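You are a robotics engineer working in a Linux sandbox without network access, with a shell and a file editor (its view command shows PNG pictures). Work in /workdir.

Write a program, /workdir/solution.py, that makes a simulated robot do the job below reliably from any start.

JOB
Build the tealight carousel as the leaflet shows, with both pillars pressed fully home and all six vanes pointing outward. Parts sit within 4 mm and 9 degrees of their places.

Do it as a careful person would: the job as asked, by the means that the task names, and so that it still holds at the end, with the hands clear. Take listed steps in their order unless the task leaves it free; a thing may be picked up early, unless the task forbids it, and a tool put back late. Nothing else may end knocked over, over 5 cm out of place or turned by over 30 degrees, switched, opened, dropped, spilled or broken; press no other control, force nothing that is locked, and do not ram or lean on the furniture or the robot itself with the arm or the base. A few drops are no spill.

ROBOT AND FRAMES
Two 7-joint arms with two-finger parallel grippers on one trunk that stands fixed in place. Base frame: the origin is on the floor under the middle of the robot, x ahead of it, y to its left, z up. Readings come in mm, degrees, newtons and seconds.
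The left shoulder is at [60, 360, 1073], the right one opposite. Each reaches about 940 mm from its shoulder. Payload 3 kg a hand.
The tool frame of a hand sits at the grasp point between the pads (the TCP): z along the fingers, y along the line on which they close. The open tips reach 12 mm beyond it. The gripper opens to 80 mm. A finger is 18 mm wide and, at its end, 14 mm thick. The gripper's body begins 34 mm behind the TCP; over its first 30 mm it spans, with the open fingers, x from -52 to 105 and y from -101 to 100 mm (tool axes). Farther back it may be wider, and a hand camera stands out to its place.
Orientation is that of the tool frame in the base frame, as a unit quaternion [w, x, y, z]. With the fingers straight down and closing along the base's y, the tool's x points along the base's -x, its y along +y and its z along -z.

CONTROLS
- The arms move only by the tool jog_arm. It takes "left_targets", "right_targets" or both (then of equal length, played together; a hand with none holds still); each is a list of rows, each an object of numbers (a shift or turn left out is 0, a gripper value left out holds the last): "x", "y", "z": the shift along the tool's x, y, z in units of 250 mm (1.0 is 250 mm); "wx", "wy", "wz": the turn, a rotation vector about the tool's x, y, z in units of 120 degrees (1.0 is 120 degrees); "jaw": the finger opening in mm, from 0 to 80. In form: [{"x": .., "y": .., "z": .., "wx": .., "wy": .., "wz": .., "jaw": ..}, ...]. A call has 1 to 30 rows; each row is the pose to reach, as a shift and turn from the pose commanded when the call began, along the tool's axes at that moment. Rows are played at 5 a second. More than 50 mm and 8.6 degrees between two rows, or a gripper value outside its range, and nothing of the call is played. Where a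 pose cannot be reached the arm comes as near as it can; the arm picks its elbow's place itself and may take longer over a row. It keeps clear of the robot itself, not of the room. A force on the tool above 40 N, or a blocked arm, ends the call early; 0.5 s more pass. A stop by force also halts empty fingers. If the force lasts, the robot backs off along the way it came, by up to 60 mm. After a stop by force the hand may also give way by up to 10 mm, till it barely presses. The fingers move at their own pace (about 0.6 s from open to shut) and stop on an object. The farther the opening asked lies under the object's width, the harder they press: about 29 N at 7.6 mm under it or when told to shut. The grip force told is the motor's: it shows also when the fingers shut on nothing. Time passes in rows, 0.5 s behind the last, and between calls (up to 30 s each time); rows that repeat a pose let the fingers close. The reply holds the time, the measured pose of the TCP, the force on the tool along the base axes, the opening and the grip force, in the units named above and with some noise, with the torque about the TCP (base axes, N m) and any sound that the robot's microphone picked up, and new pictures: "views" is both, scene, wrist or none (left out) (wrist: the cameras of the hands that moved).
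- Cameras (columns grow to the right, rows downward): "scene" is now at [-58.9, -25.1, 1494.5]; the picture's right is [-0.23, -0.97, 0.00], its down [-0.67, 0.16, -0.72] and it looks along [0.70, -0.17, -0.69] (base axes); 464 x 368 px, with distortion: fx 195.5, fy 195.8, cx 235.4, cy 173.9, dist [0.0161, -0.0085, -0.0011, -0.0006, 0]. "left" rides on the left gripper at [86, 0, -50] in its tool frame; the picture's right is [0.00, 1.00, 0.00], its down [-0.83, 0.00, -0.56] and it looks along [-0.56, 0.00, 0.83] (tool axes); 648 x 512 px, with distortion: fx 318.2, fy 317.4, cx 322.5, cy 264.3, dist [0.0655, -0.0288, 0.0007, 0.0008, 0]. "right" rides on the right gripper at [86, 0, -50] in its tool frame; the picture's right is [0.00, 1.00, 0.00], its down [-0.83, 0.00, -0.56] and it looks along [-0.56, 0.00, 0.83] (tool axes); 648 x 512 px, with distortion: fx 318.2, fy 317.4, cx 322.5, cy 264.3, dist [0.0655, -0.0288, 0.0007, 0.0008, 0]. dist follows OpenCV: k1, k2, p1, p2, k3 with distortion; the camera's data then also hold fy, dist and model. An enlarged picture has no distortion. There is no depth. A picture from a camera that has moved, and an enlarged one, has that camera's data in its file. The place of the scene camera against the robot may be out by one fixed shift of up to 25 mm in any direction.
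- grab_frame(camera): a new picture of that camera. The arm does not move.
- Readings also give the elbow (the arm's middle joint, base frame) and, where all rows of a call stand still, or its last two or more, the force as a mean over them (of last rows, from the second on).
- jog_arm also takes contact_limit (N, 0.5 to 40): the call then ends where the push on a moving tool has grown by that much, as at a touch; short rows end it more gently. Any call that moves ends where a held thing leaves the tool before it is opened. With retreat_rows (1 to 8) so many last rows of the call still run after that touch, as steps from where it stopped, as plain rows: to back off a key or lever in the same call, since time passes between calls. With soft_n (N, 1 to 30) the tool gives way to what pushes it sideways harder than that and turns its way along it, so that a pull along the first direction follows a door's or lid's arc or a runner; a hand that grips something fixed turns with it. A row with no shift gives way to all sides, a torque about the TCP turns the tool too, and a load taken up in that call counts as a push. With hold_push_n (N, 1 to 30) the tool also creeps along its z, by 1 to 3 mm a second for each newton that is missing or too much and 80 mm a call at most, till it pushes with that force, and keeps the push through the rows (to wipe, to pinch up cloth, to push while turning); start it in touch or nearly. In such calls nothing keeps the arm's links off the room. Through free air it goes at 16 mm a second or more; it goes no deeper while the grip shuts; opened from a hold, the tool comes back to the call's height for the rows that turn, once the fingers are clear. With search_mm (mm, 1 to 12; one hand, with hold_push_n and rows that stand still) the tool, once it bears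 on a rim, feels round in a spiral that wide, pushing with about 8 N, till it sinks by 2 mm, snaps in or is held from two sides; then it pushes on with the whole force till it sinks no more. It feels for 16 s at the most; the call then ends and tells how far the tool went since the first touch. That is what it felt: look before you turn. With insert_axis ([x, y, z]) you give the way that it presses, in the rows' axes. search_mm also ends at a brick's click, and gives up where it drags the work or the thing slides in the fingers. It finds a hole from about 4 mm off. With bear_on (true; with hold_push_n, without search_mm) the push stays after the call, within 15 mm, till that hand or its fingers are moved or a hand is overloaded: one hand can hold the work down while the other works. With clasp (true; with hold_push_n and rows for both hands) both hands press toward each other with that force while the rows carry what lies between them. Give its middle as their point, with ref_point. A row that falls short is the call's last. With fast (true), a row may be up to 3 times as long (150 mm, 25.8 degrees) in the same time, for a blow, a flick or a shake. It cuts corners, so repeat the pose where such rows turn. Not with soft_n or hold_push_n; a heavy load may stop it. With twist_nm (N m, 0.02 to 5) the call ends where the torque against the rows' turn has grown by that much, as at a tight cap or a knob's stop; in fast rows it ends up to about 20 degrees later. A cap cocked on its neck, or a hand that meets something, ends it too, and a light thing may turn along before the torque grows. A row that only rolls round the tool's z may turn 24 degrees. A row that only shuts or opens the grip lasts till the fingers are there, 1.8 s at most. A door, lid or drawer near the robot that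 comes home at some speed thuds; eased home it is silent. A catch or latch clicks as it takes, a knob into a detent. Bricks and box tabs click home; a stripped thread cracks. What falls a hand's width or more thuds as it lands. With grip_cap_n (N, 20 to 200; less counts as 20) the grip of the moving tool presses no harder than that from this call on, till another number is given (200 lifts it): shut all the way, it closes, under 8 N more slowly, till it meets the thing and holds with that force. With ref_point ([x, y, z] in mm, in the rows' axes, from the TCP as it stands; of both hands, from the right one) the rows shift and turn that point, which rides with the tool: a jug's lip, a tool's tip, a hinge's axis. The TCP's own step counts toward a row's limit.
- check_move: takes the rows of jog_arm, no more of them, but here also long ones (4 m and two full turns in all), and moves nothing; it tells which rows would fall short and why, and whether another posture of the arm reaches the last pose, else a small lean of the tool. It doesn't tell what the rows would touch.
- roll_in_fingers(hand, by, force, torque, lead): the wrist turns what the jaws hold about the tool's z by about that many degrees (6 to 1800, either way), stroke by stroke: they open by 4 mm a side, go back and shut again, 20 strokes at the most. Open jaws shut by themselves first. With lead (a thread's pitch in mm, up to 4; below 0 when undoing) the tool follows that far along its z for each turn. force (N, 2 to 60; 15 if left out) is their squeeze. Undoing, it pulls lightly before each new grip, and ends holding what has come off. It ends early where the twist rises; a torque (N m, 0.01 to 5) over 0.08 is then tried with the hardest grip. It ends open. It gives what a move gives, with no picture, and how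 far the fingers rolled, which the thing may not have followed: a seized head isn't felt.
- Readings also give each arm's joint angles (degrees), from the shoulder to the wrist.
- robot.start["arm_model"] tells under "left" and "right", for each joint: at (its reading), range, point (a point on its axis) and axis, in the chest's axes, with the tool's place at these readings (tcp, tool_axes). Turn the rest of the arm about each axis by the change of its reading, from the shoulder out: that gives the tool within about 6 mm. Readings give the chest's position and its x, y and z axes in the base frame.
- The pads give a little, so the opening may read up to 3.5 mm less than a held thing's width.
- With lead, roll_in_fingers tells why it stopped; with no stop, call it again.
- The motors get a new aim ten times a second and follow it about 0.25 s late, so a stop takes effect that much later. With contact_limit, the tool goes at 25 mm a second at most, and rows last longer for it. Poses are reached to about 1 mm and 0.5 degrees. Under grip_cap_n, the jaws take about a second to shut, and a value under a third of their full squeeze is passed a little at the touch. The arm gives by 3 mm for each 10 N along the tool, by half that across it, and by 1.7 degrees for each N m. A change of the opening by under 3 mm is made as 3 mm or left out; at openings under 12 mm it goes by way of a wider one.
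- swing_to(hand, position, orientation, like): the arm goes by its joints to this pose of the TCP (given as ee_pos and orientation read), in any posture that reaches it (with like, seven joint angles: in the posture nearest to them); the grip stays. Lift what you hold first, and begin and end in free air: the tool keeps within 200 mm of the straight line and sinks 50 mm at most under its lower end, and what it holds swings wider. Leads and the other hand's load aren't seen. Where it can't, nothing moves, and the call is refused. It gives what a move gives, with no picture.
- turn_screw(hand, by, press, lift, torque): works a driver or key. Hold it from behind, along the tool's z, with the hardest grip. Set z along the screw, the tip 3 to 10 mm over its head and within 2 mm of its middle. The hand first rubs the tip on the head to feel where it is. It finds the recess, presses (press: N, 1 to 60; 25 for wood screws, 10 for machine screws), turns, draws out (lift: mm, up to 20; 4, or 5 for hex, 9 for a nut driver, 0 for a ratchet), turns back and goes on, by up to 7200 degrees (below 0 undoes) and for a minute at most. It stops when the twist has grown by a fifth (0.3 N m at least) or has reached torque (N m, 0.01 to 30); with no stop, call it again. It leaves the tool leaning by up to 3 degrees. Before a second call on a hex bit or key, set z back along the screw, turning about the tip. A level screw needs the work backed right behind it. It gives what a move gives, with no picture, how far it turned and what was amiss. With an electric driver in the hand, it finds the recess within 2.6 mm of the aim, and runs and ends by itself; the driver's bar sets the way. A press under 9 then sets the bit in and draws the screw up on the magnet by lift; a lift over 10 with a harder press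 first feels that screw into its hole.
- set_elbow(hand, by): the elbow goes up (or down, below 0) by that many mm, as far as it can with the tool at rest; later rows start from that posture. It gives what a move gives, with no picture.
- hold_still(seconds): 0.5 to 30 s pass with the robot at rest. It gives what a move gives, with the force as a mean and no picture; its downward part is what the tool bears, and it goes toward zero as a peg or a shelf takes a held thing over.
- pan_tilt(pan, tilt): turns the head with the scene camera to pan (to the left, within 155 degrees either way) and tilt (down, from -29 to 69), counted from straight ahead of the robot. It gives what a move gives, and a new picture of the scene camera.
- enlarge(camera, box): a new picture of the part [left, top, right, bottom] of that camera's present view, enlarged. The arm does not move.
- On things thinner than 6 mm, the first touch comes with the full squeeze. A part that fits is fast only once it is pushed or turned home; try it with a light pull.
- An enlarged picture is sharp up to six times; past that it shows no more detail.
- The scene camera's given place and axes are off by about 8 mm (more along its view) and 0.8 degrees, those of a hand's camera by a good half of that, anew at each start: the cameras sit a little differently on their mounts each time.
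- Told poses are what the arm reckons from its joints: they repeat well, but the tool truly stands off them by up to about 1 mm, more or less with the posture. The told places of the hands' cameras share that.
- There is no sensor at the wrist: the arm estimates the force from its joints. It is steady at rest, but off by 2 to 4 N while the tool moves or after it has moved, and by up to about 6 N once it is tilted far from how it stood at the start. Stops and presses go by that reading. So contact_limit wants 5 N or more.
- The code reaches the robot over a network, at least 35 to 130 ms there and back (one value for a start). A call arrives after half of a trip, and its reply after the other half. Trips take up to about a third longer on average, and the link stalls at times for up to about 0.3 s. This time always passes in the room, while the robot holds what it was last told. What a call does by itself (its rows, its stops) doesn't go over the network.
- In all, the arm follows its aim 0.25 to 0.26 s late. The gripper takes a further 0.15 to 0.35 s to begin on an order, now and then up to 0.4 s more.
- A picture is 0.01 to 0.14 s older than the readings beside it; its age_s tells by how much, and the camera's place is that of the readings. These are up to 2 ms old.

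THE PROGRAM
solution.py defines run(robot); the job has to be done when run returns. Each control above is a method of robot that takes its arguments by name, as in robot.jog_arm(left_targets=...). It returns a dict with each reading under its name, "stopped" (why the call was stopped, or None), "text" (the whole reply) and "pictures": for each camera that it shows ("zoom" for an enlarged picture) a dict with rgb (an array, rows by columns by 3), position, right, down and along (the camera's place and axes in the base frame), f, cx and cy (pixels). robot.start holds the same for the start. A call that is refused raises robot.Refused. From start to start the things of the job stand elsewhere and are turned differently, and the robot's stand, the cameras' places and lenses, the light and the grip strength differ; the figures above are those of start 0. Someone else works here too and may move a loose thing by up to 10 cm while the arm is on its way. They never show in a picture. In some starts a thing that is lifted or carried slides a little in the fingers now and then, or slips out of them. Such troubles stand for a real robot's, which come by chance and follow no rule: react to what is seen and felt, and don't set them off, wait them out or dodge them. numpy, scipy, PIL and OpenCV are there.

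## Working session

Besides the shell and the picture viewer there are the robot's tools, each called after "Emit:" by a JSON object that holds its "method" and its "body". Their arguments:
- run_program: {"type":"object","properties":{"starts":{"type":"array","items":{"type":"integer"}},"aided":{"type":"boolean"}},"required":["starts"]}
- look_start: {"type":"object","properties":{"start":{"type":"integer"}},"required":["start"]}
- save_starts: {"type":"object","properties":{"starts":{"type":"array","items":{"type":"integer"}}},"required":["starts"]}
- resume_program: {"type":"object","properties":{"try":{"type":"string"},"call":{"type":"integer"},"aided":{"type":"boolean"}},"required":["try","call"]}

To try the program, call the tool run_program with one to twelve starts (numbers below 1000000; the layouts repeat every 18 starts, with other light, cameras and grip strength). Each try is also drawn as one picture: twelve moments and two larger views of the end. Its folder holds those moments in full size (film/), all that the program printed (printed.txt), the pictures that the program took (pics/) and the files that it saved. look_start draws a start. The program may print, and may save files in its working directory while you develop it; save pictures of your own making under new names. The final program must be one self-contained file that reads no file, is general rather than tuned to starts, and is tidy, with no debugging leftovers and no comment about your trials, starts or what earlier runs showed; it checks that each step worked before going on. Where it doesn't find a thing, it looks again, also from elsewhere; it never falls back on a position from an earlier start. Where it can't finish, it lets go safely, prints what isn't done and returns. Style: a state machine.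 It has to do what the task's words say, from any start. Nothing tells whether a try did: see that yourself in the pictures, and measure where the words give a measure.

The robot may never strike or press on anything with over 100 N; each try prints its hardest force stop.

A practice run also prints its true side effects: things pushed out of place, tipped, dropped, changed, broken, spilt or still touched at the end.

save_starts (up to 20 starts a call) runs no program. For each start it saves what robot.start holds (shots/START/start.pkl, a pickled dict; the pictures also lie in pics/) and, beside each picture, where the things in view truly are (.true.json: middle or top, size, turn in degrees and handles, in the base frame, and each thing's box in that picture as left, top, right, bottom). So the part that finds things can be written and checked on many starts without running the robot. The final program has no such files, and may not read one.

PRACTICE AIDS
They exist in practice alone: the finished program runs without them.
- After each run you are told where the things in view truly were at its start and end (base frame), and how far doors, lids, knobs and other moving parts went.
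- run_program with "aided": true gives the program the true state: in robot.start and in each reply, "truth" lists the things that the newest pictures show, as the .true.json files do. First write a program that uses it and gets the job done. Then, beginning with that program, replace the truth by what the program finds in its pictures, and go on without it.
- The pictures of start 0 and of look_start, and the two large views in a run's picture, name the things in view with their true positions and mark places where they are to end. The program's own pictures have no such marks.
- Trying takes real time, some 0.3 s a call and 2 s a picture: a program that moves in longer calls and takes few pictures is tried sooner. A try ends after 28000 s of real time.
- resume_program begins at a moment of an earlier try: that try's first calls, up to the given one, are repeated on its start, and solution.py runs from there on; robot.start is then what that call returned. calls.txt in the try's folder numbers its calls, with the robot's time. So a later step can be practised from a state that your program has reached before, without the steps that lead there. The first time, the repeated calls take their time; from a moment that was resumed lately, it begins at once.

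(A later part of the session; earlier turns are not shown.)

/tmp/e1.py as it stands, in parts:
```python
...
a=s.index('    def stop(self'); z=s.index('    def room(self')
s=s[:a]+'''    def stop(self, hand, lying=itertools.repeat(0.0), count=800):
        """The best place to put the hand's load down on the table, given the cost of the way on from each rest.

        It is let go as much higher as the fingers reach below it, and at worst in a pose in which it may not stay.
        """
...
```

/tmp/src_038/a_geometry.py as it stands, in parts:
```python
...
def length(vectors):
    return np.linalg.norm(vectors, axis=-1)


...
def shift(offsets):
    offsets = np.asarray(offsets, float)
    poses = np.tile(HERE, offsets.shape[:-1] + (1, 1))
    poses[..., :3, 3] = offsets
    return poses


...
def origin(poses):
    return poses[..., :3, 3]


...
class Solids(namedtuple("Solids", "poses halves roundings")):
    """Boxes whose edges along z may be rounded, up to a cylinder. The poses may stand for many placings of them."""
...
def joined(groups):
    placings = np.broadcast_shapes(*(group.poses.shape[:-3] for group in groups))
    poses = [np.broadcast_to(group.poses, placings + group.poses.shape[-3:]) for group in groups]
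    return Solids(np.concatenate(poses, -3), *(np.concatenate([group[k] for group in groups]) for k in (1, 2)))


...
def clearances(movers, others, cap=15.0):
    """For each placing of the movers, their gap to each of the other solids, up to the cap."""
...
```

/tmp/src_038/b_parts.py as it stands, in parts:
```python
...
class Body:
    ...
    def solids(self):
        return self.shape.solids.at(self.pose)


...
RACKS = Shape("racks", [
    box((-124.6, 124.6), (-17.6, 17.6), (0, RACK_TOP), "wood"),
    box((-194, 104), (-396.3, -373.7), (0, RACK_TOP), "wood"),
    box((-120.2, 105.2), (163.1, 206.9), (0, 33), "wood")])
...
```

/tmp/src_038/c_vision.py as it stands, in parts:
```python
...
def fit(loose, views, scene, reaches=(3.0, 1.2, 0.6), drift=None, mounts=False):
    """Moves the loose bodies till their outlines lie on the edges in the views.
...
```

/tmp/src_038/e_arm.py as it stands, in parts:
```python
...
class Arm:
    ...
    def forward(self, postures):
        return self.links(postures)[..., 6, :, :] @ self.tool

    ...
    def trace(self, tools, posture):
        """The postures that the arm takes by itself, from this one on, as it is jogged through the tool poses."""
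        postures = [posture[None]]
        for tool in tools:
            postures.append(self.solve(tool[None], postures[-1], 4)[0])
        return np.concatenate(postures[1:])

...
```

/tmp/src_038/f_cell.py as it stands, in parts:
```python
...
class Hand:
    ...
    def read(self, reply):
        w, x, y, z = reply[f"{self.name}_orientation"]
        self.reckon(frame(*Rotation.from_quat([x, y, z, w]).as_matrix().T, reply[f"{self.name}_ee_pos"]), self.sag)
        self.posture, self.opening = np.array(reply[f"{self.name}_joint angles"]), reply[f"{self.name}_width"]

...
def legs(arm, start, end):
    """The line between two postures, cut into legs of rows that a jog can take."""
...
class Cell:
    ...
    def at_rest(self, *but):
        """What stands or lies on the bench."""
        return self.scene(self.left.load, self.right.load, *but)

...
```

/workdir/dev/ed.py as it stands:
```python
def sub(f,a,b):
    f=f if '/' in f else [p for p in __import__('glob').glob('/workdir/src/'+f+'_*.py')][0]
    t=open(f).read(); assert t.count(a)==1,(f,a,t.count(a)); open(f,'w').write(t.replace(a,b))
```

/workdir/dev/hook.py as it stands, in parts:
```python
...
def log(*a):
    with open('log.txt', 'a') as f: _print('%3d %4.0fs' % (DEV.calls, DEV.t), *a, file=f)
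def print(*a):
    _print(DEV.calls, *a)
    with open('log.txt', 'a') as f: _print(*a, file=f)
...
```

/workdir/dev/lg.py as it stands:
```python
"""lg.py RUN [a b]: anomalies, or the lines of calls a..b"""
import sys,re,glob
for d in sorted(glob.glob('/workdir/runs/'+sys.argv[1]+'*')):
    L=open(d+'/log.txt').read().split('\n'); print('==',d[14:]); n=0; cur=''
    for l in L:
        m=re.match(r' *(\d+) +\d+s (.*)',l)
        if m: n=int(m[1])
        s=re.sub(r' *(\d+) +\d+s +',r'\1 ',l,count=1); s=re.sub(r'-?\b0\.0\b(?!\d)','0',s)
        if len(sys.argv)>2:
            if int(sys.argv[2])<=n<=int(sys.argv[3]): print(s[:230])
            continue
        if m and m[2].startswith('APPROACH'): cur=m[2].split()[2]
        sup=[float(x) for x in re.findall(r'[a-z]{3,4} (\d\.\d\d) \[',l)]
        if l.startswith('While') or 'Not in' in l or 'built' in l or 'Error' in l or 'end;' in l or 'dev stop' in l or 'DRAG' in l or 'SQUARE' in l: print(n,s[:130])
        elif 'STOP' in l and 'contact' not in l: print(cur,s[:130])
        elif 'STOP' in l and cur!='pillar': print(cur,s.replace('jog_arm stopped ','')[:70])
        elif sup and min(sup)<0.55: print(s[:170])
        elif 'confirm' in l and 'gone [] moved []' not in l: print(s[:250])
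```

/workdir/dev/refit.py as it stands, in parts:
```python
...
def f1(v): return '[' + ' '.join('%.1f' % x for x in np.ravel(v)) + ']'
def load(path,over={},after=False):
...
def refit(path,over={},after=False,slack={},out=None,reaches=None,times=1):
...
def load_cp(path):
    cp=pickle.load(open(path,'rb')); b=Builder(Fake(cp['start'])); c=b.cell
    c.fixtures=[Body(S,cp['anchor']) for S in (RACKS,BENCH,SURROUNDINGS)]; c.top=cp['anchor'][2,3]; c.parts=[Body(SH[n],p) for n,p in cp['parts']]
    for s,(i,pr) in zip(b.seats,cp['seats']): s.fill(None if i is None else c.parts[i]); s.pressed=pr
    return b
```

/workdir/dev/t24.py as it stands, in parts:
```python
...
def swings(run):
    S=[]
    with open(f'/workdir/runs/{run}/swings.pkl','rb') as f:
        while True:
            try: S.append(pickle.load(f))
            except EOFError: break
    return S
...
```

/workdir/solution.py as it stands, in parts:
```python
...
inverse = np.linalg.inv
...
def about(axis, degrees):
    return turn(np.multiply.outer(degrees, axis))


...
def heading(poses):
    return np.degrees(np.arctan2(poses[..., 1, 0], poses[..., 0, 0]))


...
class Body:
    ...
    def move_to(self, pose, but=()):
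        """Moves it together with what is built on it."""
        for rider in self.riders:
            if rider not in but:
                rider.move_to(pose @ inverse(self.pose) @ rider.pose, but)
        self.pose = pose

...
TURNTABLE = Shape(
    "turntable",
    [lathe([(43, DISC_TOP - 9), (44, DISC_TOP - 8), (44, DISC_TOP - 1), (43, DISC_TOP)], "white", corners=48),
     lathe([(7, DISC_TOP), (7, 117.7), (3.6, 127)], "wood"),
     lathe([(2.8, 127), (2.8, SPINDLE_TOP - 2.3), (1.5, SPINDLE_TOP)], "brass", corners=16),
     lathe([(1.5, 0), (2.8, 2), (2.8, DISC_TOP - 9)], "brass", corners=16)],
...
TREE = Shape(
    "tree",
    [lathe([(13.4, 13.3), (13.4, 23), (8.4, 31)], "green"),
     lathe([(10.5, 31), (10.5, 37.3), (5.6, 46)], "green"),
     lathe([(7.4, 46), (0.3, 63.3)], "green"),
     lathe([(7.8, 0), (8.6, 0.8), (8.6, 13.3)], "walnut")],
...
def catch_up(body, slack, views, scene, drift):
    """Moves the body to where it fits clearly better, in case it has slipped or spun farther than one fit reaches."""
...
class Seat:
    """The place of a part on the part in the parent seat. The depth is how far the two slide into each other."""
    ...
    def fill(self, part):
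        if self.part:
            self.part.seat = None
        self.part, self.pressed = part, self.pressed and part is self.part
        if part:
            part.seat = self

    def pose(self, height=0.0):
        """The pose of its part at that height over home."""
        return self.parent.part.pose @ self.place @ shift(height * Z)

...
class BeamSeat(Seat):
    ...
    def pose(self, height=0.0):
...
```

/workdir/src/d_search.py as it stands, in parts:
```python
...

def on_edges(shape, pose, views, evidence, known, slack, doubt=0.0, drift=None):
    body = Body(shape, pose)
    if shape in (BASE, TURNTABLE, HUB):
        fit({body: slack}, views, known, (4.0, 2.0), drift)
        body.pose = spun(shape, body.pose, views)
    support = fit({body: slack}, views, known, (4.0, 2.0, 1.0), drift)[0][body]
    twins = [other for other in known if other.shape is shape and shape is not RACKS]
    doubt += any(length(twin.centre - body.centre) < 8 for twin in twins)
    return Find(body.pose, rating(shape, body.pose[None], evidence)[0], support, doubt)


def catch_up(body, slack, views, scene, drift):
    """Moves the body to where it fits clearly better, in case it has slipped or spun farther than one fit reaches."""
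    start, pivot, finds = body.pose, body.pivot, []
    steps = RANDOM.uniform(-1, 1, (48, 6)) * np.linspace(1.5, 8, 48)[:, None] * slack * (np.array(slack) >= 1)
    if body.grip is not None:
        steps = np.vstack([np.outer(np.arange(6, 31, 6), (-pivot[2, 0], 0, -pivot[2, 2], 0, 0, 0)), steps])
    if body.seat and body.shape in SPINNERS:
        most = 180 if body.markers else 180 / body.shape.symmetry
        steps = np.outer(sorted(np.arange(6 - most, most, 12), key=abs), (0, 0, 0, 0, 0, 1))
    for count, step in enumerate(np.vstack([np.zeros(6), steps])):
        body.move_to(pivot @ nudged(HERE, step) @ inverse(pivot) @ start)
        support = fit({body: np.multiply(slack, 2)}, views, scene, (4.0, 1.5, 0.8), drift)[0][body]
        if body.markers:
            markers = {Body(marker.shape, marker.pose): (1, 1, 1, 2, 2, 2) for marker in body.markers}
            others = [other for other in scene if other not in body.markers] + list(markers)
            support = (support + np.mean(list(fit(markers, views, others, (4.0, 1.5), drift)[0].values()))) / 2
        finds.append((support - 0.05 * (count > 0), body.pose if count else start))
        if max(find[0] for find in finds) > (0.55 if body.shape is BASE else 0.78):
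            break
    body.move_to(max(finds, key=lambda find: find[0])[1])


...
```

```bash
cd /workdir; grep -l "passed its limit" runs/0{2,3}*/log.txt | while read f; do echo $f; grep -B12 "passed its limit" $f | grep -E "APPROACH|DRAG|INSERT|HAND_OVER|PRESS|SURVEY|SPIN|passed" | cut -c1-150 | tail -3; done | tail -70; cat src/e_arm.py | sed -n 1,112p
```

```text
runs/032_start37/log.txt
748 1228s APPROACH right vane cost 4.9 at [917.9 -420.1 763.6] tilt 31 w 6.5 skew [2.0 -0.0 -26.7] part tilt 29
757 1243s    STOP jog_arm stopped in row 9 (right hand): the force on the tool passed its limit at 40 N (the readings are from after the
While in state 'grasp': the right hand was held up: stopped in row 9 (right hand): the force on the tool passed its limit at 40 N (the readings are fr
runs/035_start57/log.txt
580  888s INSERT right cost 0.1 opening 14.9
600  924s APPROACH right vane cost 10.0 at [702.9 -548.9 755.6] tilt 21 w 12.8 skew [7.2 -0.0 2.0] part tilt 83
607  944s    STOP jog_arm stopped in row 1 (right hand): the force on the tool passed its limit at 40 N (the readings are from after the
runs/035_start61/log.txt
546  827s INSERT right cost 0.1 opening 15.0
566  862s APPROACH right vane cost 18.6 at [869.4 -558.5 755.3] tilt 20 w 12.8 skew [-22.0 0.0 39.0] part tilt 84
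573  901s    STOP jog_arm stopped in row 2 (right hand): the force on the tool passed its limit at 40 N (the readings are from after the
runs/038_start90/log.txt
593  984s APPROACH right vane cost 11.4 at [697.6 -555.0 755.2] tilt 33 w 12.8 skew [-11.1 0.0 4.4] part tilt 83
602 1030s    STOP jog_arm stopped in row 12 (right hand): the force on the tool passed its limit at 40 N (the readings are from after th
# ---------------------------------------------------------------------------------------------------------------------
# Kinematics
# ---------------------------------------------------------------------------------------------------------------------

JOINT_MARGIN, LEAST_BEND = 6.0, 36.0


def tube(start, end, radius):
    pose = shift(start) @ inverse(levelled(end - start))
    return lathe([(radius, 0), (radius, length(end - start))], corners=12, pose=pose)


class Arm:
    """One arm. A posture is an array of its seven joint angles."""

    def __init__(self, model, chest):
        self.axes, self.points = unit(np.array(model["axis"]) @ chest[:3, :3].T), carry(chest, model["point"])
        self.zero, self.tool = np.array(model["at"]), chest @ frame(*model["tool_axes"], model["tcp"])
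        low, high = np.array(model["range"]).T
        self.low, self.high = low + JOINT_MARGIN, high - JOINT_MARGIN
        self.low[3] = LEAST_BEND
        self.twists = np.zeros((7, 4, 4))
        self.twists[:, :3, :3] = np.cross(np.eye(3), self.axes[:, None])
        self.twists[:, :3, 3] = np.cross(self.points, self.axes)
        shoulder, _, upper, elbow, wrist = self.points[:5]
        inward, bend = self.axes[5] * -np.sign(shoulder[1]), self.axes[3]
        back = self.axes[4] * np.sign(self.axes[4] @ (elbow - wrist))
        self.shapes = {
            2: Shape("upper arm", [tube(shoulder, upper, 75), tube(elbow - 115 * bend, elbow + 115 * bend, 65)]),
            4: Shape("forearm", [tube(wrist + 400 * back, wrist + 170 * back, 66),
                                 tube(wrist + 75 * inward + 240 * back, wrist + 75 * inward, 52),
                                 tube(wrist - 58 * inward, wrist + 135 * inward, 58)]),
            5: Shape("wrist", [tube(wrist, self.points[6] - 107 * self.tool[:3, 2], 58)])}
        self.easy = np.array([0, 20, 0, 90, 0, 70, (low[6] + high[6]) / 2])
        self.spread = np.array([120, 120, 50, 120, 110, 110, 220.0])
        samples = self.easy + RANDOM.uniform(-1, 1, (60000, 7)) * (70, 60, 50, 75, 150, 105, 160)
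        samples = samples[(samples > self.low).all(1) & (samples < self.high).all(1)]
        tools = self.forward(samples)
        useful = (tools[:, 0, 3] > 350) & (np.abs(tools[:, 2, 3] - 930) < 280) & (tools[:, 2, 2] < 0.7)
        self.samples = samples[useful]
        self.index = cKDTree(self.features(tools[useful], self.strain(self.samples)))

    @staticmethod
    def features(tools, strain):
        return np.column_stack([origin(tools) / 250, tools[:, :3, 0], tools[:, :3, 2], 0.5 * np.sqrt(strain)])

    def strain(self, postures):
        """How awkward each posture is: about 0.3 for an easy one, and 1 more next to a joint's limit."""
        room = np.minimum(postures - self.low, self.high - postures)
        return (np.square((postures - self.easy) / self.spread) + np.exp(-room / 8)).sum(-1)

    def links(self, postures):
        """How each link has moved from where the model tells it."""
        a = np.radians(postures - self.zero)[..., None, None]
        moves = HERE + np.sin(a) * self.twists + (1 - np.cos(a)) * (self.twists @ self.twists)
        for i in range(1, 7):
            moves[..., i, :, :] = moves[..., i - 1, :, :] @ moves[..., i, :, :]
        return moves

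    def forward(self, postures):
        return self.links(postures)[..., 6, :, :] @ self.tool

    def joints(self, moves):
        return (moves[..., :3, :3] @ self.points[..., None])[..., 0] + origin(moves)

    def solids(self, postures):
        moves = self.links(postures)
        return joined([shape.solids.at(moves[..., link, :, :]) for link, shape in self.shapes.items()])

    def apart(self, one, other):
        """How far the links stand in one posture from where they do in the other."""
        return length(origin(self.solids(one).poses) - origin(self.solids(other).poses)).max()

    def bodies(self, posture):
        moves = self.links(posture)
        return [Body(shape, moves[link]) for link, shape in self.shapes.items()]

    def may_reach(self, tools):
        """False for tool poses that are surely too far away."""
        local = np.einsum("ki,kij->kj", self.points[0] - origin(tools), tools[:, :3, :3])
        return np.hypot(length(local[:, :2]) - 88, local[:, 2] + 210) < 719

    def trace(self, tools, posture):
        """The postures that the arm takes by itself, from this one on, as it is jogged through the tool poses."""
        postures = [posture[None]]
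        for tool in tools:
            postures.append(self.solve(tool[None], postures[-1], 4)[0])
        return np.concatenate(postures[1:])

    def solve(self, tools, postures=None, rounds=16):
        """Postures for the tool poses and whether they reach them: easy ones, or those next to the postures given."""
        ease = postures is None
        if ease:
            postures = self.samples[self.index.query(self.features(tools, np.zeros(len(tools))), eps=0.3)[1]]
        weights = np.array([1, 1, 1, 5, 5, 5.0])
        for i in range(rounds):
            moves = self.links(postures)
            now = moves[:, 6] @ self.tool
            error = step_between(now, tools) * weights
            axes = (moves[..., :3, :3] @ self.axes[..., None])[..., 0]
            levers = np.radians(np.cross(axes, origin(now)[:, None] - self.joints(moves)))
            slopes = np.concatenate([levers, axes], axis=-1) * weights
            relief = np.zeros_like(postures)
            if ease and i < rounds - 4:
                push = np.exp((postures - self.high) / 8) - np.exp((self.low - postures) / 8)
                relief = np.clip(-1500 * (postures - self.easy) / self.spread ** 2 - 40 * push, -12, 12)
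            wanted = error * (150 / np.maximum(length(error), 150))[:, None] - (relief[:, None] @ slopes)[:, 0]
            damped = slopes.swapaxes(1, 2) @ slopes + 0.1 * np.eye(6)
            step = relief + (slopes @ np.linalg.solve(damped, wanted[..., None]))[..., 0]
            step *= 25 / np.maximum(np.abs(step).max(1, keepdims=True), 25)
            postures = np.clip(postures + step, self.low, self.high)
        return postures, length(step_between(self.forward(postures), tools) * weights) < 1.0
```

```bash
cd /workdir; cat > dev/t92.py <<'E'
exec(open('/workdir/dev/refit.py').read())
MOV=['pad','fing','root']*2+['palm','nub','link7','pilot','cam','stalk','upper','elbow','fore','fore2','wr','wr2']
def allp(path):
    out=[]
    try:
        with open(path,'rb') as f:
            while True: out.append(pickle.load(f))
    except (EOFError,FileNotFoundError): pass
    return out
for run,call in (('038_start90',602),('035_start57',607),('035_start61',573),('032_start37',757)):
    R='/workdir/runs/'+run
    cps=sorted(glob.glob(R+'/cp*.pkl')); cp=[p for p in cps if int(p[-7:-4])<call][-1]
    b=load_cp(cp); c=b.cell; h=c.right
    ev=[e for e in allp(R+'/legs.pkl')+allp(R+'/swings.pkl') if e['call']<call and e['hand']=='right']; e=max(ev,key=lambda e:e['call'])
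    m=[l for l in open(R+'/log.txt') if ' m0' in l and int(l.split()[0])<call][-1].split()[2]
    d=pickle.load(open(f'{R}/{m}.pkl','rb')); tool,op=[(t,o) for n,t,o in d['hands'] if n=='right'][0]
    q=h.arm.trace(tool@shift(np.outer(np.linspace(0,55,12),Z)),e['b'])[-1]
    bodies=c.at_rest(); names=[x.shape.name+str(i) for x in bodies for i,l in enumerate(x.shape.lumps)]
    S=h.solids(q[None],op); ot=joined([x.solids for x in bodies]); out=[]
    for k in range(len(S.halves)):
        g=clearances(Solids(S.poses[:,k:k+1],S.halves[k:k+1],S.roundings[k:k+1]),ot,60.0)[0]
        out+=[(g[j],MOV[k],names[j]) for j in np.argsort(g)[:2]]
    t=h.arm.forward(q)
    print(run,m,'q',f1(q),'tool',f1(origin(t)),'x',t[:3,0].round(2),'y',t[:3,1].round(2),'z',t[:3,2].round(2),'op',op)
    print('   ',['%s-%s %.1f'%(a,b_,g) for g,a,b_ in sorted(out)[:10]])
E
python3 dev/t92.py; for r in "035_start57 600 612" "035_start61 566 578" "032_start37 748 760"; do python3 dev/lg.py $r | cut -c1-200; done
```

```text
038_start90 m085 q [-0.2 49.9 -22.0 113.1 -28.3 -15.1 -133.0] tool [697.7 -555.2 755.3] x [ 0.7 -0.4  0.6] y [-0.5 -0.9  0. ] z [ 0.5 -0.2 -0.8] op 30.6
    ['pad-bench0 2.0', 'pad-bench0 2.1', 'pad-vane2 2.6', 'palm-surroundings0 2.8', 'pad-vane1 7.2', 'palm-vane0 7.9', 'fing-vane2 9.6', 'fing-bench0 12.0', 'fing-bench0 12.1', 'root-vane0 16.9']
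035_start57 m084 q [-9.2 45.8 -5.7 110.4 11.3 3.3 0.6] tool [702.3 -549.0 755.5] x [-0.8  0.4 -0.4] y [0.4 0.9 0. ] z [ 0.3 -0.1 -0.9] op 26.9
    ['pad-bench0 1.9', 'pad-bench0 2.4', 'palm-surroundings0 2.7', 'pad-vane2 4.3', 'pad-vane1 6.0', 'palm-vane1 7.8', 'fing-vane2 10.7', 'fing-vane0 12.1', 'fing-bench0 14.5', 'fing-vane0 15.0']
035_start61 m082 q [-13.0 73.4 0.1 52.7 -14.1 36.2 -146.7] tool [868.9 -558.8 754.9] x [ 0.8 -0.6  0.3] y [-0.6 -0.8  0. ] z [ 0.3 -0.2 -0.9] op 57.0
    ['pad-vane2 1.6', 'pad-bench0 1.9', 'pad-bench0 2.4', 'palm-surroundings0 3.2', 'pad-vane0 9.2', 'nub-vane0 13.0', 'fing-bench0 13.9', 'fing-bench0 14.5', 'fing-vane2 19.0', 'palm-vane0 22.6']
032_start37 m095 q [-5.1 75.9 1.6 52.2 -14.1 21.7 -120.2] tool [917.6 -420.2 763.5] x [ 0.5 -0.8  0.4] y [-0.7 -0.6 -0.3] z [ 0.5 -0.1 -0.9] op 30.2
    ['pad-bench0 1.9', 'pad-racks1 2.4', 'fing-racks1 5.1', 'pad-vane1 5.4', 'pad-vane0 5.9', 'root-racks1 8.3', 'palm-racks1 9.9', 'palm-surroundings3 10.3', 'wr-beam2 12.6', 'wr-beam0 12.6']
== 035_start57
600 m083 turn 0.85 [0 0.3 0 0 0 0] | hub 0.91 [-0.3 0 1.4 0.1 0.5 -0.1] misfit [0.3 1.4 0.3] drift [-0.1 0.5 0.5]
600 APPROACH right vane cost 10.0 at [702.9 -548.9 755.6] tilt 21 w 12.8 skew [7.2 0 2.0] part tilt 83
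605 m084 vane 0.96 [0.1 0.1 0 0.4 -0.4 0.2] drift 
605 eased 1.5
607 STOP jog_arm stopped in row 1 (right hand): the force on the tool passed its limit at 40 N (the readings are from after the
608 slide right off [-0.3 0.3 -1.0 0 0.1 0.1] F [-0.9 2.1 2.6] [0.9 1.8 -0.3]
610 m085 vane 0.95 [1.2 0.7 2.0 3.4 -2.4 -0.5] drift 
610 HAND_OVER right cost 8.9 opening 11.8
== 035_start61
566 m081 turn 0.84 [0.1 0.2 0 0 -0.1 -0.1] | hub 0.90 [-0.1 0.4 0.6 0.1 -0.1 -0.4] misfit [0.3 0.5 0.1] drift [-0.7 0.5 0.4]
566 APPROACH right vane cost 18.6 at [869.4 -558.5 755.3] tilt 20 w 12.8 skew [-22.0 0 39.0] part tilt 84
571 m082 vane 0.95 [-1.2 0.3 0.4 0.5 -1.0 0.2] drift 
571 SQUARE_UP 
573 STOP jog_arm stopped in row 2 (right hand): the force on the tool passed its limit at 40 N (the readings are from after the
575 SURVEY 
== 032_start37
748 m094 hub 0.93 [0.1 0.5 0 -0.1 2.0 1.3] | vane 0.96 [0.5 0.3 -0.2 0.6 1.0 0.6] misfit [0.4 0.5 2.5] drift [0 -0.2 -0.2]
748 APPROACH right vane cost 4.9 at [917.9 -420.1 763.6] tilt 31 w 6.5 skew [2.0 0 -26.7] part tilt 29
752 LEG right 7 apart 29 [-1.4 44.4 6.2 74.1 -11.8 39.5 -69.9] [-3.0 51.0 -0.1 77.4 -12.3 21.4 -119.7] off [-7.4 0.7 9.5 -0.6 -14.8 1.2 8.5] [0.4 0.3 -0.1 -0.1 -0.4 0]
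756 m095 vane 0.95 [-0.9 -0.1 -0.1 -0.2 -0.6 0.2] drift 
757 STOP jog_arm stopped in row 9 (right hand): the force on the tool passed its limit at 40 N (the readings are from after the
757 slide right off [-10.9 2.4 19.6 0.2 0.3 0.1] F [-1.1 0 1.7] [-1.3 1.2 2.6]
While in state 'grasp': the right hand was held up: stopped in row 9 (right hand): the force on the tool passed its limit at 40 N (the readings are from after the stop); the commanded pose is now the 
757 RECOVER 
759 SURVEY 
```

```bash
cd /workdir; cat > /tmp/e2.py <<'E'
exec(open('/workdir/dev/ed.py').read())
sub('d','''            support = (support + np.mean(list(fit(markers, views, others, (4.0, 1.5), drift)[0].values()))) / 2
''','''            support = (support + np.mean(list(fit(markers, views, others, (4.0, 1.5), drift)[0].values()))) / 2
            support -= count > 0 and any(is_doubled(marker, others) for marker in markers)
''')
sub('d','''    twins = [other for other in known if other.shape is shape and shape is not RACKS]
    doubt += any(length(twin.centre - body.centre) < 8 for twin in twins)
''','''    doubt += shape is not RACKS and is_doubled(body, known)
''')
sub('d','''def on_edges(''','''def is_doubled(body, others):
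    """Whether another thing of its kind is already known to be in its place."""
    return any(other is not body and other.shape is body.shape and length(other.centre - body.centre) < 8
               for other in others)


def on_edges(''')
E
python3 /tmp/e2.py; cat src/a_geometry.py
```

```text
"""Builds the tealight carousel of the leaflet with a two-armed robot.

Every part has a model made of convex lumps. The models are found in the pictures of the hand cameras by their
colour and then fitted to their edges. A planner picks, for the part as it lies, a grasp that also serves at its
place, with a hand-over or a stop on the table where no single grasp does. Before each insertion both cameras
measure the held part against its seat; the insertion itself is guarded by force, and its result is looked at.

Lengths are in mm, angles in degrees, forces in newtons. Poses are 4 x 4 matrices in the robot's base frame, and most
functions also take stacks of them.
"""
import contextlib
import functools
import itertools
from collections import Counter, namedtuple

import cv2
import numpy as np
from scipy import ndimage
from scipy.sparse import csgraph
from scipy.spatial import ConvexHull, cKDTree
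from scipy.spatial.transform import Rotation

# ---------------------------------------------------------------------------------------------------------------------
# Geometry
# ---------------------------------------------------------------------------------------------------------------------

X, Y, Z = np.eye(3)
HERE = np.eye(4)
RANDOM = np.random.default_rng(0)
inverse = np.linalg.inv


def length(vectors):
    return np.linalg.norm(vectors, axis=-1)


def unit(vectors):
    return vectors / np.maximum(length(vectors), 1e-9)[..., None]


def shift(offsets):
    offsets = np.asarray(offsets, float)
    poses = np.tile(HERE, offsets.shape[:-1] + (1, 1))
    poses[..., :3, 3] = offsets
    return poses


def turn(rotvecs):
    rotvecs = np.asarray(rotvecs, float)
    poses = np.tile(HERE, rotvecs.shape[:-1] + (1, 1))
    matrices = Rotation.from_rotvec(rotvecs.reshape(-1, 3), degrees=True).as_matrix()
    poses[..., :3, :3] = matrices.reshape(rotvecs.shape[:-1] + (3, 3))
    return poses


def about(axis, degrees):
    return turn(np.multiply.outer(degrees, axis))


def frame(x, y, z, origin=(0, 0, 0)):
    pose = shift(origin)
    pose[:3, :3] = Rotation.from_matrix(np.column_stack([x, y, z])).as_matrix()
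    return pose


def levelled(up):
    """The shortest turn that brings this direction to the vertical."""
    return turn(unit(np.cross(up, Z) + 1e-6 * X) * angle(np.asarray(up, float), Z)[..., None])


def rotvec(poses):
    matrices = poses[..., :3, :3]
    return Rotation.from_matrix(matrices.reshape(-1, 3, 3)).as_rotvec(degrees=True).reshape(matrices.shape[:-1])


def origin(poses):
    return poses[..., :3, 3]


def heading(poses):
    return np.degrees(np.arctan2(poses[..., 1, 0], poses[..., 0, 0]))


def angle(a, b):
    return np.degrees(np.arccos(np.clip((unit(a) * unit(b)).sum(-1), -1, 1)))


def carry(poses, points):
    """The points, given in the frame of each pose, in the frame that the poses are given in."""
    return np.atleast_2d(points) @ poses[..., :3, :3].swapaxes(-1, -2) + poses[..., None, :3, 3]


def nudged(poses, steps):
    """The poses shifted by steps[:3] and turned by steps[3:] about their own origins, along the outer axes."""
    moved = turn(steps[..., 3:]) @ poses
    moved[..., :3, 3] = origin(poses) + steps[..., :3]
    return moved


def step_between(start, goal):
    """The step that nudges the start onto the goal."""
    return np.concatenate([origin(goal) - origin(start), rotvec(goal @ inverse(start))], axis=-1)


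def around(point, radius):
    return point + radius * np.concatenate([np.eye(3), -np.eye(3)])


def circle(radius, z, centre=(0, 0), corners=32):
    a = np.linspace(0, 2 * np.pi, corners, endpoint=False)
    return np.column_stack([centre[0] + radius * np.cos(a), centre[1] + radius * np.sin(a), np.full(corners, z)])


class Solids(namedtuple("Solids", "poses halves roundings")):
    """Boxes whose edges along z may be rounded, up to a cylinder. The poses may stand for many placings of them."""

    def at(self, poses):
        return self._replace(poses=poses[..., None, :, :] @ self.poses)


def joined(groups):
    placings = np.broadcast_shapes(*(group.poses.shape[:-3] for group in groups))
    poses = [np.broadcast_to(group.poses, placings + group.poses.shape[-3:]) for group in groups]
    return Solids(np.concatenate(poses, -3), *(np.concatenate([group[k] for group in groups]) for k in (1, 2)))


def nearest_inside(points, halves, roundings):
    """The point of a solid that is nearest to each point, in the solid's own frame."""
    core = halves - roundings[..., None] * (1, 1, 0)
    clipped = np.clip(points, -core, core)
    rest = (points - clipped) * (1, 1, 0)
    return clipped + rest * np.minimum(1, roundings / (length(rest) + 1e-9))[..., None]


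def separation(a, b):
    """The gap between each solid of a and its partner in b, or a little less; below 0 where they overlap."""
    axes = a.poses[:, :3, :3].swapaxes(1, 2) @ b.poses[:, :3, :3]
    far = centre = np.einsum("ki,kij->kj", origin(b.poses) - origin(a.poses), a.poses[:, :3, :3])
    for _ in range(3):
        near = nearest_inside(far, a.halves, a.roundings)
        far = nearest_inside(np.einsum("ki,kij->kj", near - centre, axes), b.halves, b.roundings)
        far = centre + np.einsum("kij,kj->ki", axes, far)
    faces = np.concatenate([np.broadcast_to(np.eye(3), axes.shape), axes.swapaxes(1, 2)], 1)
    edges = np.cross(faces[:, :3, None], faces[:, None, 3:]).reshape(-1, 9, 3)
    ways = unit(np.concatenate([faces, edges, (far - near)[:, None]], 1) + 1e-6)
    gaps = np.abs(ways @ centre[..., None])[..., 0]
    for solids, own in ((a, np.abs(ways)), (b, np.abs(ways @ axes))):
        rounded_off = own[..., 0] + own[..., 1] - np.hypot(own[..., 0], own[..., 1])
        gaps -= (own @ solids.halves[..., None])[..., 0] - solids.roundings[:, None] * rounded_off
    return gaps.max(1)


def clearances(movers, others, cap=15.0):
    """For each placing of the movers, their gap to each of the other solids, up to the cap."""
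    count = len(movers.poses)
    gaps = np.full((count, len(others.halves)), cap)
    poses = np.broadcast_to(others.poses, (count,) + others.poses.shape[-3:])
    pairs = [np.zeros((3, 0), int)]
    centres, reaches = np.ascontiguousarray(origin(movers.poses)), np.square(length(movers.halves) + cap)
    for k, half in enumerate(others.halves):
        outside = np.maximum(np.abs((centres - origin(poses[:, k, None])) @ poses[:, k, :3, :3]) - half, 0)
        placing, mover = np.nonzero(np.einsum("pmi,pmi->pm", outside, outside) < reaches)
        pairs.append([placing, mover, np.full(len(mover), k)])
    pairs = np.hstack(pairs)
    for start in range(0, pairs.shape[1], 4000):
        placing, mover, k = pairs[:, start:start + 4000]
        a = Solids(movers.poses[placing, mover], movers.halves[mover], movers.roundings[mover])
        b = Solids(poses[placing, k], others.halves[k], others.roundings[k])
        np.minimum.at(gaps, (placing, k), separation(a, b))
    return gaps


class Lump:
    """A convex piece of one colour: the hull of some points, which are given in the frame of the pose."""

    def __init__(self, points, colour=None, pose=HERE, rounding=0.0):
        low, high = points.min(0), points.max(0)
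        half = (high - low) / 2
        self.solids = Solids(pose @ shift([low + half]), half[None], np.array([min(rounding, *half[:2])]))
        self.colour = colour
        hull = ConvexHull(carry(pose, points))
        self.corners = hull.points[hull.vertices]
        self.triangles = hull.points[hull.simplices]
        self.planes = np.unique(hull.equations.round(5), axis=0)
        self.centre, self.radius = origin(self.solids.poses[0]), length(half)
        normals = hull.equations[:, :3]
        face, k = np.nonzero(hull.neighbors > np.arange(len(normals))[:, None])
        other = hull.neighbors[face, k]
        bent = (normals[face] * normals[other]).sum(1) < 0.99999
        face, k, other = face[bent], k[bent], other[bent]
        self.edges = np.stack([self.triangles[face, (k + 1) % 3], self.triangles[face, (k + 2) % 3]], axis=1)
        self.edge_normals = np.stack([normals[face], normals[other]], axis=1)

    def skin(self, spacing):
        """Points on the surface, about that far apart."""
        points = [self.corners]
        for triangle in self.triangles:
            n = int(length(triangle - np.roll(triangle, 1, 0)).max() / spacing) + 1
            i, j = np.triu_indices(n + 1)
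            points.append(np.column_stack([i, j - i, n - j]) @ triangle / n)
        points = np.concatenate(points)
        return points[np.unique(np.floor(points / spacing), axis=0, return_index=True)[1]]

    def crossing(self, eye, points):
        """Where the rays from the eye through the points enter and leave the lump: 0 at the eye, 1 at the point."""
        slope = (points - eye) @ self.planes[:, :3].T
        slope[np.abs(slope) < 1e-9] = 1e-9
        t = -(self.planes[:, :3] @ eye + self.planes[:, 3]) / slope
        return np.where(slope < 0, t, 0).max(1), np.where(slope > 0, t, np.inf).min(1)


def box(xs, ys, zs, colour=None, pose=HERE, rounding=0.0, bevel=0.0):
    corners = np.array(list(itertools.product(xs, ys, zs)), float)
    inward = bevel * np.sign(corners.mean(0) - corners)
    return Lump(np.concatenate([corners + inward * (1 - axis) for axis in (X, Y, Z)]), colour, pose, rounding)


def lathe(profile, colour=None, centre=(0, 0), corners=32, pose=HERE):
    """A turned piece; the profile lists (radius, height)."""
    return Lump(np.concatenate([circle(r, z, centre, corners) for r, z in profile]), colour, pose, np.inf)
```

```bash
cd /workdir; cat src/c_vision.py; cat build.py
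```

```text
# ---------------------------------------------------------------------------------------------------------------------
# Vision: fitting the models to the edges in pictures
# ---------------------------------------------------------------------------------------------------------------------

CONTRAST = np.array([[1 / 3, 1, 0], [1 / 3, -1, 1], [1 / 3, 0, -1]], np.float32) * np.float32([1, 2, 2])
# The support that is granted to a body whose outline is hidden.
UNSEEN = 0.62
KINDRED = {"wood": "warm", "walnut": "warm", "brass": "warm", "white": "grey"}


def ramp(values, low, high):
    return np.clip((values - low) / (high - low), 0, 1)


def chroma(rgb):
    return -np.diff(np.log(rgb + 3), axis=-1)


def colour_shares(rgb, cast):
    """How much each pixel is of each colour, from 0 to 1. The cast is the chroma that the camera gives to the mat."""
    a, b = np.moveaxis(chroma(rgb) - cast, -1, 0)
    red, green = ramp(a - 1.2 * np.maximum(b, 0), 0.3, 0.5), ramp(-a, 0.16, 0.32)
    warm = ramp(a + b, 0.23, 0.39) * (1 - red) * (1 - green)
    walnut = warm * ramp(a - b, 0.04, 0.13)
    grey = 1 - np.maximum(np.maximum(red, green), warm)
    return {"red": red, "green": green, "warm": warm, "walnut": walnut, "wood": warm - walnut, "grey": grey,
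            "brass": warm * ramp(b, 0.37, 0.57), "white": grey * ramp(a, 0.01, 0.045)}


class View:
    """A picture without distortion, with the pose of its camera and the hands as they stood when it was taken."""

    def __init__(self, picture, pose, hand, cast, blockers=()):
        self.rgb = picture["rgb"].astype(np.float32)
        self.focal, self.middle = picture["f"], np.array([picture["cx"], picture["cy"]])
        self.size = np.array(self.rgb.shape[1::-1])
        self.pose, self.hand, self.cast, self.blockers = pose, hand, cast, list(blockers)
        self.pads = self.fitted = self.support = None

    def shares(self):
        """The picture's colours, with white and black told from the mat by their brightness."""
        rgb = cv2.GaussianBlur(self.rgb, (0, 0), 1.0 if self.focal > 600 else 0.6)
        shares, light = colour_shares(rgb, self.cast), rgb.mean(2)
        mat = np.median(light[shares["grey"] >= np.percentile(shares["grey"], 80)])
        white, black = shares["white"] * (light > 1.12 * mat), light < 0.45 * mat
        return dict(shares, white=white, black=black, brass=shares["wood"])

    def project(self, points):
        """Pixels and depths of points of the base frame."""
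        local = (points - origin(self.pose)) @ self.pose[:3, :3]
        depth = np.maximum(local[..., 2], 1.0)
        return local[..., :2] / depth[..., None] * self.focal + self.middle, depth

    def shows(self, pixels, border=0):
        return ((pixels >= border) & (pixels <= self.size - 1 - border)).all(-1)


def sample(image, pixels):
    """The image's values at an N x M x 2 array of pixels."""
    return cv2.remap(image, pixels.astype(np.float32), None, cv2.INTER_LINEAR, borderMode=cv2.BORDER_REPLICATE)


def lumps_on_rays(eye, points, bodies):
    """Yields body, lump and where each ray enters and leaves it, for the lumps that come near any of the rays."""
    rays = unit(points - eye)
    for body in bodies:
        if length(np.cross(rays, body.centre - eye)).min() < body.shape.radius:
            back = inverse(body.pose)
            local_eye, local_points = carry(back, eye)[0], carry(back, points)
            local_rays = rays @ body.pose[:3, :3]
            for lump in body.shape.lumps:
                near = length(np.cross(local_rays, lump.centre - local_eye)) < lump.radius
                if near.any():
                    enter, leave = np.ones(len(points)), np.zeros(len(points))
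                    enter[near], leave[near] = lump.crossing(local_eye, local_points[near])
                    yield body, lump, enter, leave


def outline(body, view, scene, count=240):
    """Points on the body's visible outlines, the outward normals of their planes of sight, and their pieces."""
    eye = carry(inverse(body.pose), origin(view.pose))[0]
    pieces = body.shape.pieces
    edges, owners = [], []
    for i, piece in enumerate(pieces):
        sight = eye - piece.edges[:, 0]
        if isinstance(piece, Mark):
            seen = ((sight * piece.must_face).sum(1) > 0) & ((sight * piece.must_not_face).sum(1) < 0)
            seen &= angle(sight, -piece.must_not_face[0]) < (75 if piece.colour == "shade" else 85)
        else:
            seen = (sight[:, None] * piece.edge_normals).sum(-1).prod(1) < 0
        edges.append(piece.edges[seen])
        owners += [i] * seen.sum()
    edges, owners = np.concatenate(edges), np.array(owners, int)
    if not len(edges):
        return edges[:, 0], edges[:, 1], owners
    span = length(np.cross(unit(edges[:, 0] - eye), unit(edges[:, 1] - eye)))
    span *= np.array([(sum(span[owners == i]) + 1e-6) ** -0.3 for i in range(len(pieces))])[owners]
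    at = np.interp((np.arange(count) + 0.5) / count * span.sum(), np.append(0, span.cumsum()), np.arange(len(span) + 1))
    edges, owners = edges[at.astype(int)], owners[at.astype(int)]
    points = edges[:, 0] + (at % 1)[:, None] * (edges[:, 1] - edges[:, 0])
    normals = unit(np.cross(edges[:, 0] - eye, edges[:, 1] - eye))
    inside = np.array([piece.centre for piece in pieces])[owners] - eye
    normals *= -np.sign((normals * inside).sum(1))[:, None]
    colours = body.shape.colours[owners]

    world = carry(body.pose, points)
    keep = view.shows(view.project(world)[0], 6)
    beside = carry(body.pose, points + 0.4 * normals)
    marked = np.array([isinstance(piece, Mark) for piece in pieces])[owners]
    others = [other for other in scene if other is not body] + view.blockers
    for other, lump, enter, leave in lumps_on_rays(origin(view.pose), beside, [body] + others):
        crossed = (leave > enter) & ~(marked & (lump is body.shape.lumps[0]) & (other is body))
        keep &= ~(crossed & (enter < 0.998)) & ~(crossed & (colours == lump.colour) & (other is body))
    return points[keep], normals[keep], owners[keep]


def edge_candidates(view, points, normals, colours, reach, count=4):
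    """For each outline point, the likeliest edges within reach: their planes of sight (camera axes) and scores."""
    pixels, depth = view.project(points)
    across = unit((normals @ view.pose[:3, :3])[:, :2])
    along = across[:, ::-1] * (1, -1)
    wanted = reach * view.focal / np.median(depth)
    pitch = max(1.0, wanted / 24)
    steps = np.arange(-int(wanted / pitch) - 8, int(wanted / pitch) + 9) * pitch
    lines = pixels[:, None] + steps[:, None] * across[:, None]
    rgb = sum(sample(view.rgb, lines + k * pitch * along[:, None]) for k in (-2, -1, 0, 1, 2)) / 5
    tones = rgb @ CONTRAST
    slope = ndimage.gaussian_filter1d(tones, 1.2, axis=1, order=1)
    size = length(slope)
    grain = np.median(size)
    strength = np.maximum(size - grain, 0) / (ndimage.uniform_filter1d(tones[..., 0], 7, axis=1) + 15)
    score = strength / (strength + 0.04) * side_agreement(view, rgb, slope, colours)
    before, after = np.roll(size, 1, 1), np.roll(size, -1, 1)
    score *= (size >= before) & (size > after) & view.shows(lines, 2)
    score[:, :6] = score[:, -6:] = 0
    offset = steps + pitch * 0.5 * (after - before) / np.maximum(2 * size - before - after, 1e-6)
    best = np.argsort(-score, axis=1)[:, :count]
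    score, offset = np.take_along_axis(score, best, 1), np.take_along_axis(offset, best, 1)
    found = pixels[:, None] + np.where(score > 0, offset, 0)[..., None] * across[:, None] - view.middle
    planes = np.dstack([np.repeat(across[:, None], count, 1), -(found * across[:, None]).sum(-1) / view.focal])
    return unit(planes), score


def side_agreement(view, rgb, slope, colours):
    """How well the colours on the two sides of each spot on the lines suit the edge of a piece of its colour."""
    shares = colour_shares(rgb, view.cast)
    agreement = np.ones(rgb.shape[:2])
    for colour in set(colours):
        rows = colours == colour
        if colour in ("shade", "black"):
            agreement[rows] = np.where(slope[rows, :, 0] > 0, 1.0, 0.1)
        elif colour != "metal":
            own = ndimage.uniform_filter1d(shares[colour][rows], 3, axis=1)
            kin = ndimage.uniform_filter1d(shares[KINDRED.get(colour, colour)][rows], 3, axis=1)
            agreement[rows] = (0.15 + 0.85 * np.roll(kin, 3, 1)) * (1 - 0.6 * np.roll(own, -4, 1))
    return agreement


def share_found(found, wanted):
    """The share of an outline's points that were found. Where few are in view, it tells little either way."""
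    return (found + 20 * UNSEEN) / (wanted + 20)


def fit(loose, views, scene, reaches=(3.0, 1.2, 0.6), drift=None, mounts=False):
    """Moves the loose bodies till their outlines lie on the edges in the views.

    loose maps each body to how far it may be off: along and about the axes of its pivot. drift gives, for each hand,
    how far its pictures may have been taken from their told poses. With mounts, one common correction of each hand's
    camera is found as well. Returns for each body the share of its outline that was found, and these corrections.
    """
    bodies = list(loose)
    hands = sorted({view.hand for view in views}) if mounts else []
    drift = drift or {}
    spreads = [loose[body] for body in bodies] + [(6, 6, 6, 0.8, 0.8, 0.8)] * len(hands)
    spreads += [drift.get(view.hand, 0.2) * np.array([1, 1, 1, 0.15, 0.15, 0.15]) for view in views]
    stiffness = 1 / np.square(np.array(spreads, float).ravel())
    x = np.zeros((len(spreads), 6))
    blocks = [[len(bodies) + len(hands) + j] + [len(bodies) + i for i, hand in enumerate(hands) if hand == view.hand]
              for j, view in enumerate(views)]
    pivots, view_starts = [body.pivot for body in bodies], [view.pose for view in views]
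    body_starts = [inverse(body.pivot) @ body.pose for body in bodies]
    for reach in reaches:
        matches = []
        for (i, body), (j, view) in itertools.product(enumerate(bodies), enumerate(views)):
            if body.shape is OPEN_PADS and body is not view.pads:
                continue
            points, normals, owners = outline(body, view, scene)
            if len(points) > 5:
                world, normals = carry(body.pose, points), normals @ body.pose[:3, :3].T
                colours = body.shape.colours[owners]
                matches.append((i, j, points) + edge_candidates(view, world, normals, colours, reach))
        for width in reach * np.array([0.7, 0.5, 0.35, 0.25, 0.25]):
            curvature, pull = np.diag(stiffness), stiffness * x.ravel()
            found, wanted = np.zeros((2, len(views), len(bodies)))
            for i, j, points, planes, scores in matches:
                body, view = bodies[i], views[j]
                world = carry(body.pose, points)
                local = (world - origin(view.pose)) @ view.pose[:3, :3]
                pixel = np.median(local[:, 2]) / view.focal
                errors = (planes * local[:, None]).sum(-1)
                weights = scores / (1 + np.square(errors / max(width, 0.6 * pixel))) ** 2
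                rows = np.arange(len(points)), weights.argmax(1)
                error, weight, plane = errors[rows], weights[rows], planes[rows]
                normal = plane @ view.pose[:3, :3].T @ pivots[i][:3, :3]
                lever = carry(inverse(pivots[i]), world) - x[i, :3]
                of_body = np.hstack([normal, np.radians(np.cross(lever, normal))])
                of_view = -np.hstack([plane, np.radians(np.cross(local, plane))])
                jacobian = np.hstack([of_body] + [of_view] * len(blocks[j]))
                index = (6 * np.array([i] + blocks[j])[:, None] + np.arange(6)).ravel()
                weighted = jacobian.T * weight / np.square(0.3 + 1.5 * pixel)
                curvature[np.ix_(index, index)] += weighted @ jacobian
                pull[index] += weighted @ error
                found[j, i] = ((np.abs(error) < 0.3 + pixel) * np.minimum(scores[rows] / 0.3, 1)).sum()
                wanted[j, i] = len(points)
            x -= np.linalg.solve(curvature, pull).reshape(-1, 6)
            for i, body in enumerate(bodies):
                body.move_to(pivots[i] @ nudged(HERE, x[i]) @ body_starts[i], bodies)
            for j, view in enumerate(views):
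                view.pose = view_starts[j] @ nudged(HERE, x[blocks[j]].sum(0))
    for view, pose, shares in zip(views, view_starts, share_found(found, wanted)):
        view.fitted, view.pose, view.support = view.pose, pose, shares.mean()
    support = dict(zip(bodies, share_found(found.sum(0), wanted.sum(0))))
    return support, {hand: nudged(HERE, x[len(bodies) + i]) for i, hand in enumerate(hands)}
"""build.py [final] [cp=path] [stop=expr] [extra.py]"""
import glob,sys,base64
t='\n\n'.join(open(f).read() for f in sorted(glob.glob('/workdir/src/*.py')))
if 'final' not in sys.argv:
    t+='\n\n'+open('/workdir/dev/hook.py').read()
    for a in sys.argv[1:]:
        if a.startswith('cp='): t+='\nDEV.resume=%r\n'%base64.b64encode(open(a[3:],'rb').read())
        elif a.startswith('stop='): t+='\nDEV.stop=lambda b: %s\n'%a[5:]
        elif a.startswith('most='): t+='\nDEV.most=%s\n'%a[5:]
        else: t+='\n'+open(a).read()
open('/workdir/solution.py','w').write(t); compile(t,'solution.py','exec')
print(t.count('\n'),'lines')
```

```bash
cd /workdir; cat > dev/t93.py <<'E'
exec(open('/workdir/dev/refit.py').read())
import types
for path in ('038_start80/m039','038_start88/m047'):
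  for doubled in (lambda *a:False,is_doubled):
    keep=is_doubled; is_doubled=doubled
    loose,views,scene,d=load('/workdir/runs/%s.pkl'%path)
    tt,new=list(loose); old=[b for b in scene if b.shape is TREE and b is not new][0]
    s=Seat(TURNTABLE); s.fill(tt); k=Seat(TREE,s); k.fill(old)
    tt.move_to(tt.pose@about(Z,180.)); p=tt.pose
    catch_up(tt,loose[tt],views,scene,d['drift'])
    print(path,'turned by %.0f'%heading(inverse(p)@tt.pose)); is_doubled=keep
E
python3 dev/t93.py; python3 build.py final; awk 'length>120{print FILENAME": "FNR}' solution.py
python3 - <<'E'
import ast,re,collections
src=open('/workdir/solution.py').read(); t=ast.parse(src)
defs=set()
for n in ast.walk(t):
    if isinstance(n,(ast.FunctionDef,ast.ClassDef)): defs.add(n.name)
    if isinstance(n,ast.Name) and isinstance(n.ctx,ast.Store): defs.add(n.id)
    if isinstance(n,ast.Attribute) and isinstance(n.ctx,ast.Store): defs.add(n.attr)
    if isinstance(n,ast.alias): defs.add(n.asname or n.name)
used=set()
for n in ast.walk(t):
    if isinstance(n,ast.Name) and isinstance(n.ctx,ast.Load): used.add(n.id)
    if isinstance(n,ast.Attribute) and isinstance(n.ctx,ast.Load): used.add(n.attr)
print('never read:',sorted(defs-used))
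for f in ast.walk(t):
    if isinstance(f,ast.FunctionDef):
        st={n.id for n in ast.walk(f) if isinstance(n,ast.Name) and isinstance(n.ctx,ast.Store)}|{a.arg for a in f.args.args}
        ld={n.id for n in ast.walk(f) if isinstance(n,ast.Name) and isinstance(n.ctx,ast.Load)}
        if st-ld-{'_'}: print(f.name,st-ld-{'_'})
print(re.findall(r'.*(?:open\(|pickle|truth|print\().*',src))
E
```

```text
038_start80/m039 turned by -180
038_start80/m039 turned by 0
038_start88/m047 turned by 0
038_start88/m047 turned by 0
2619 lines
never read: ['_']
['                print(f"While in state \'{state.__name__}\': {mishap}.")', '                print(f"While clearing the hands: {mishap}.")', '        print("Not in place: " + ", ".join(missing) + "." if missing else "The carousel is built.")']
```

```bash
cd /workdir; rm -rf /tmp/src_039; cp -r src /tmp/src_039; python3 build.py final; cp solution.py /tmp/final_039.py; md5sum solution.py
```

```text
2619 lines
4990ceee72f242c62acb97d44fcef949  solution.py
```

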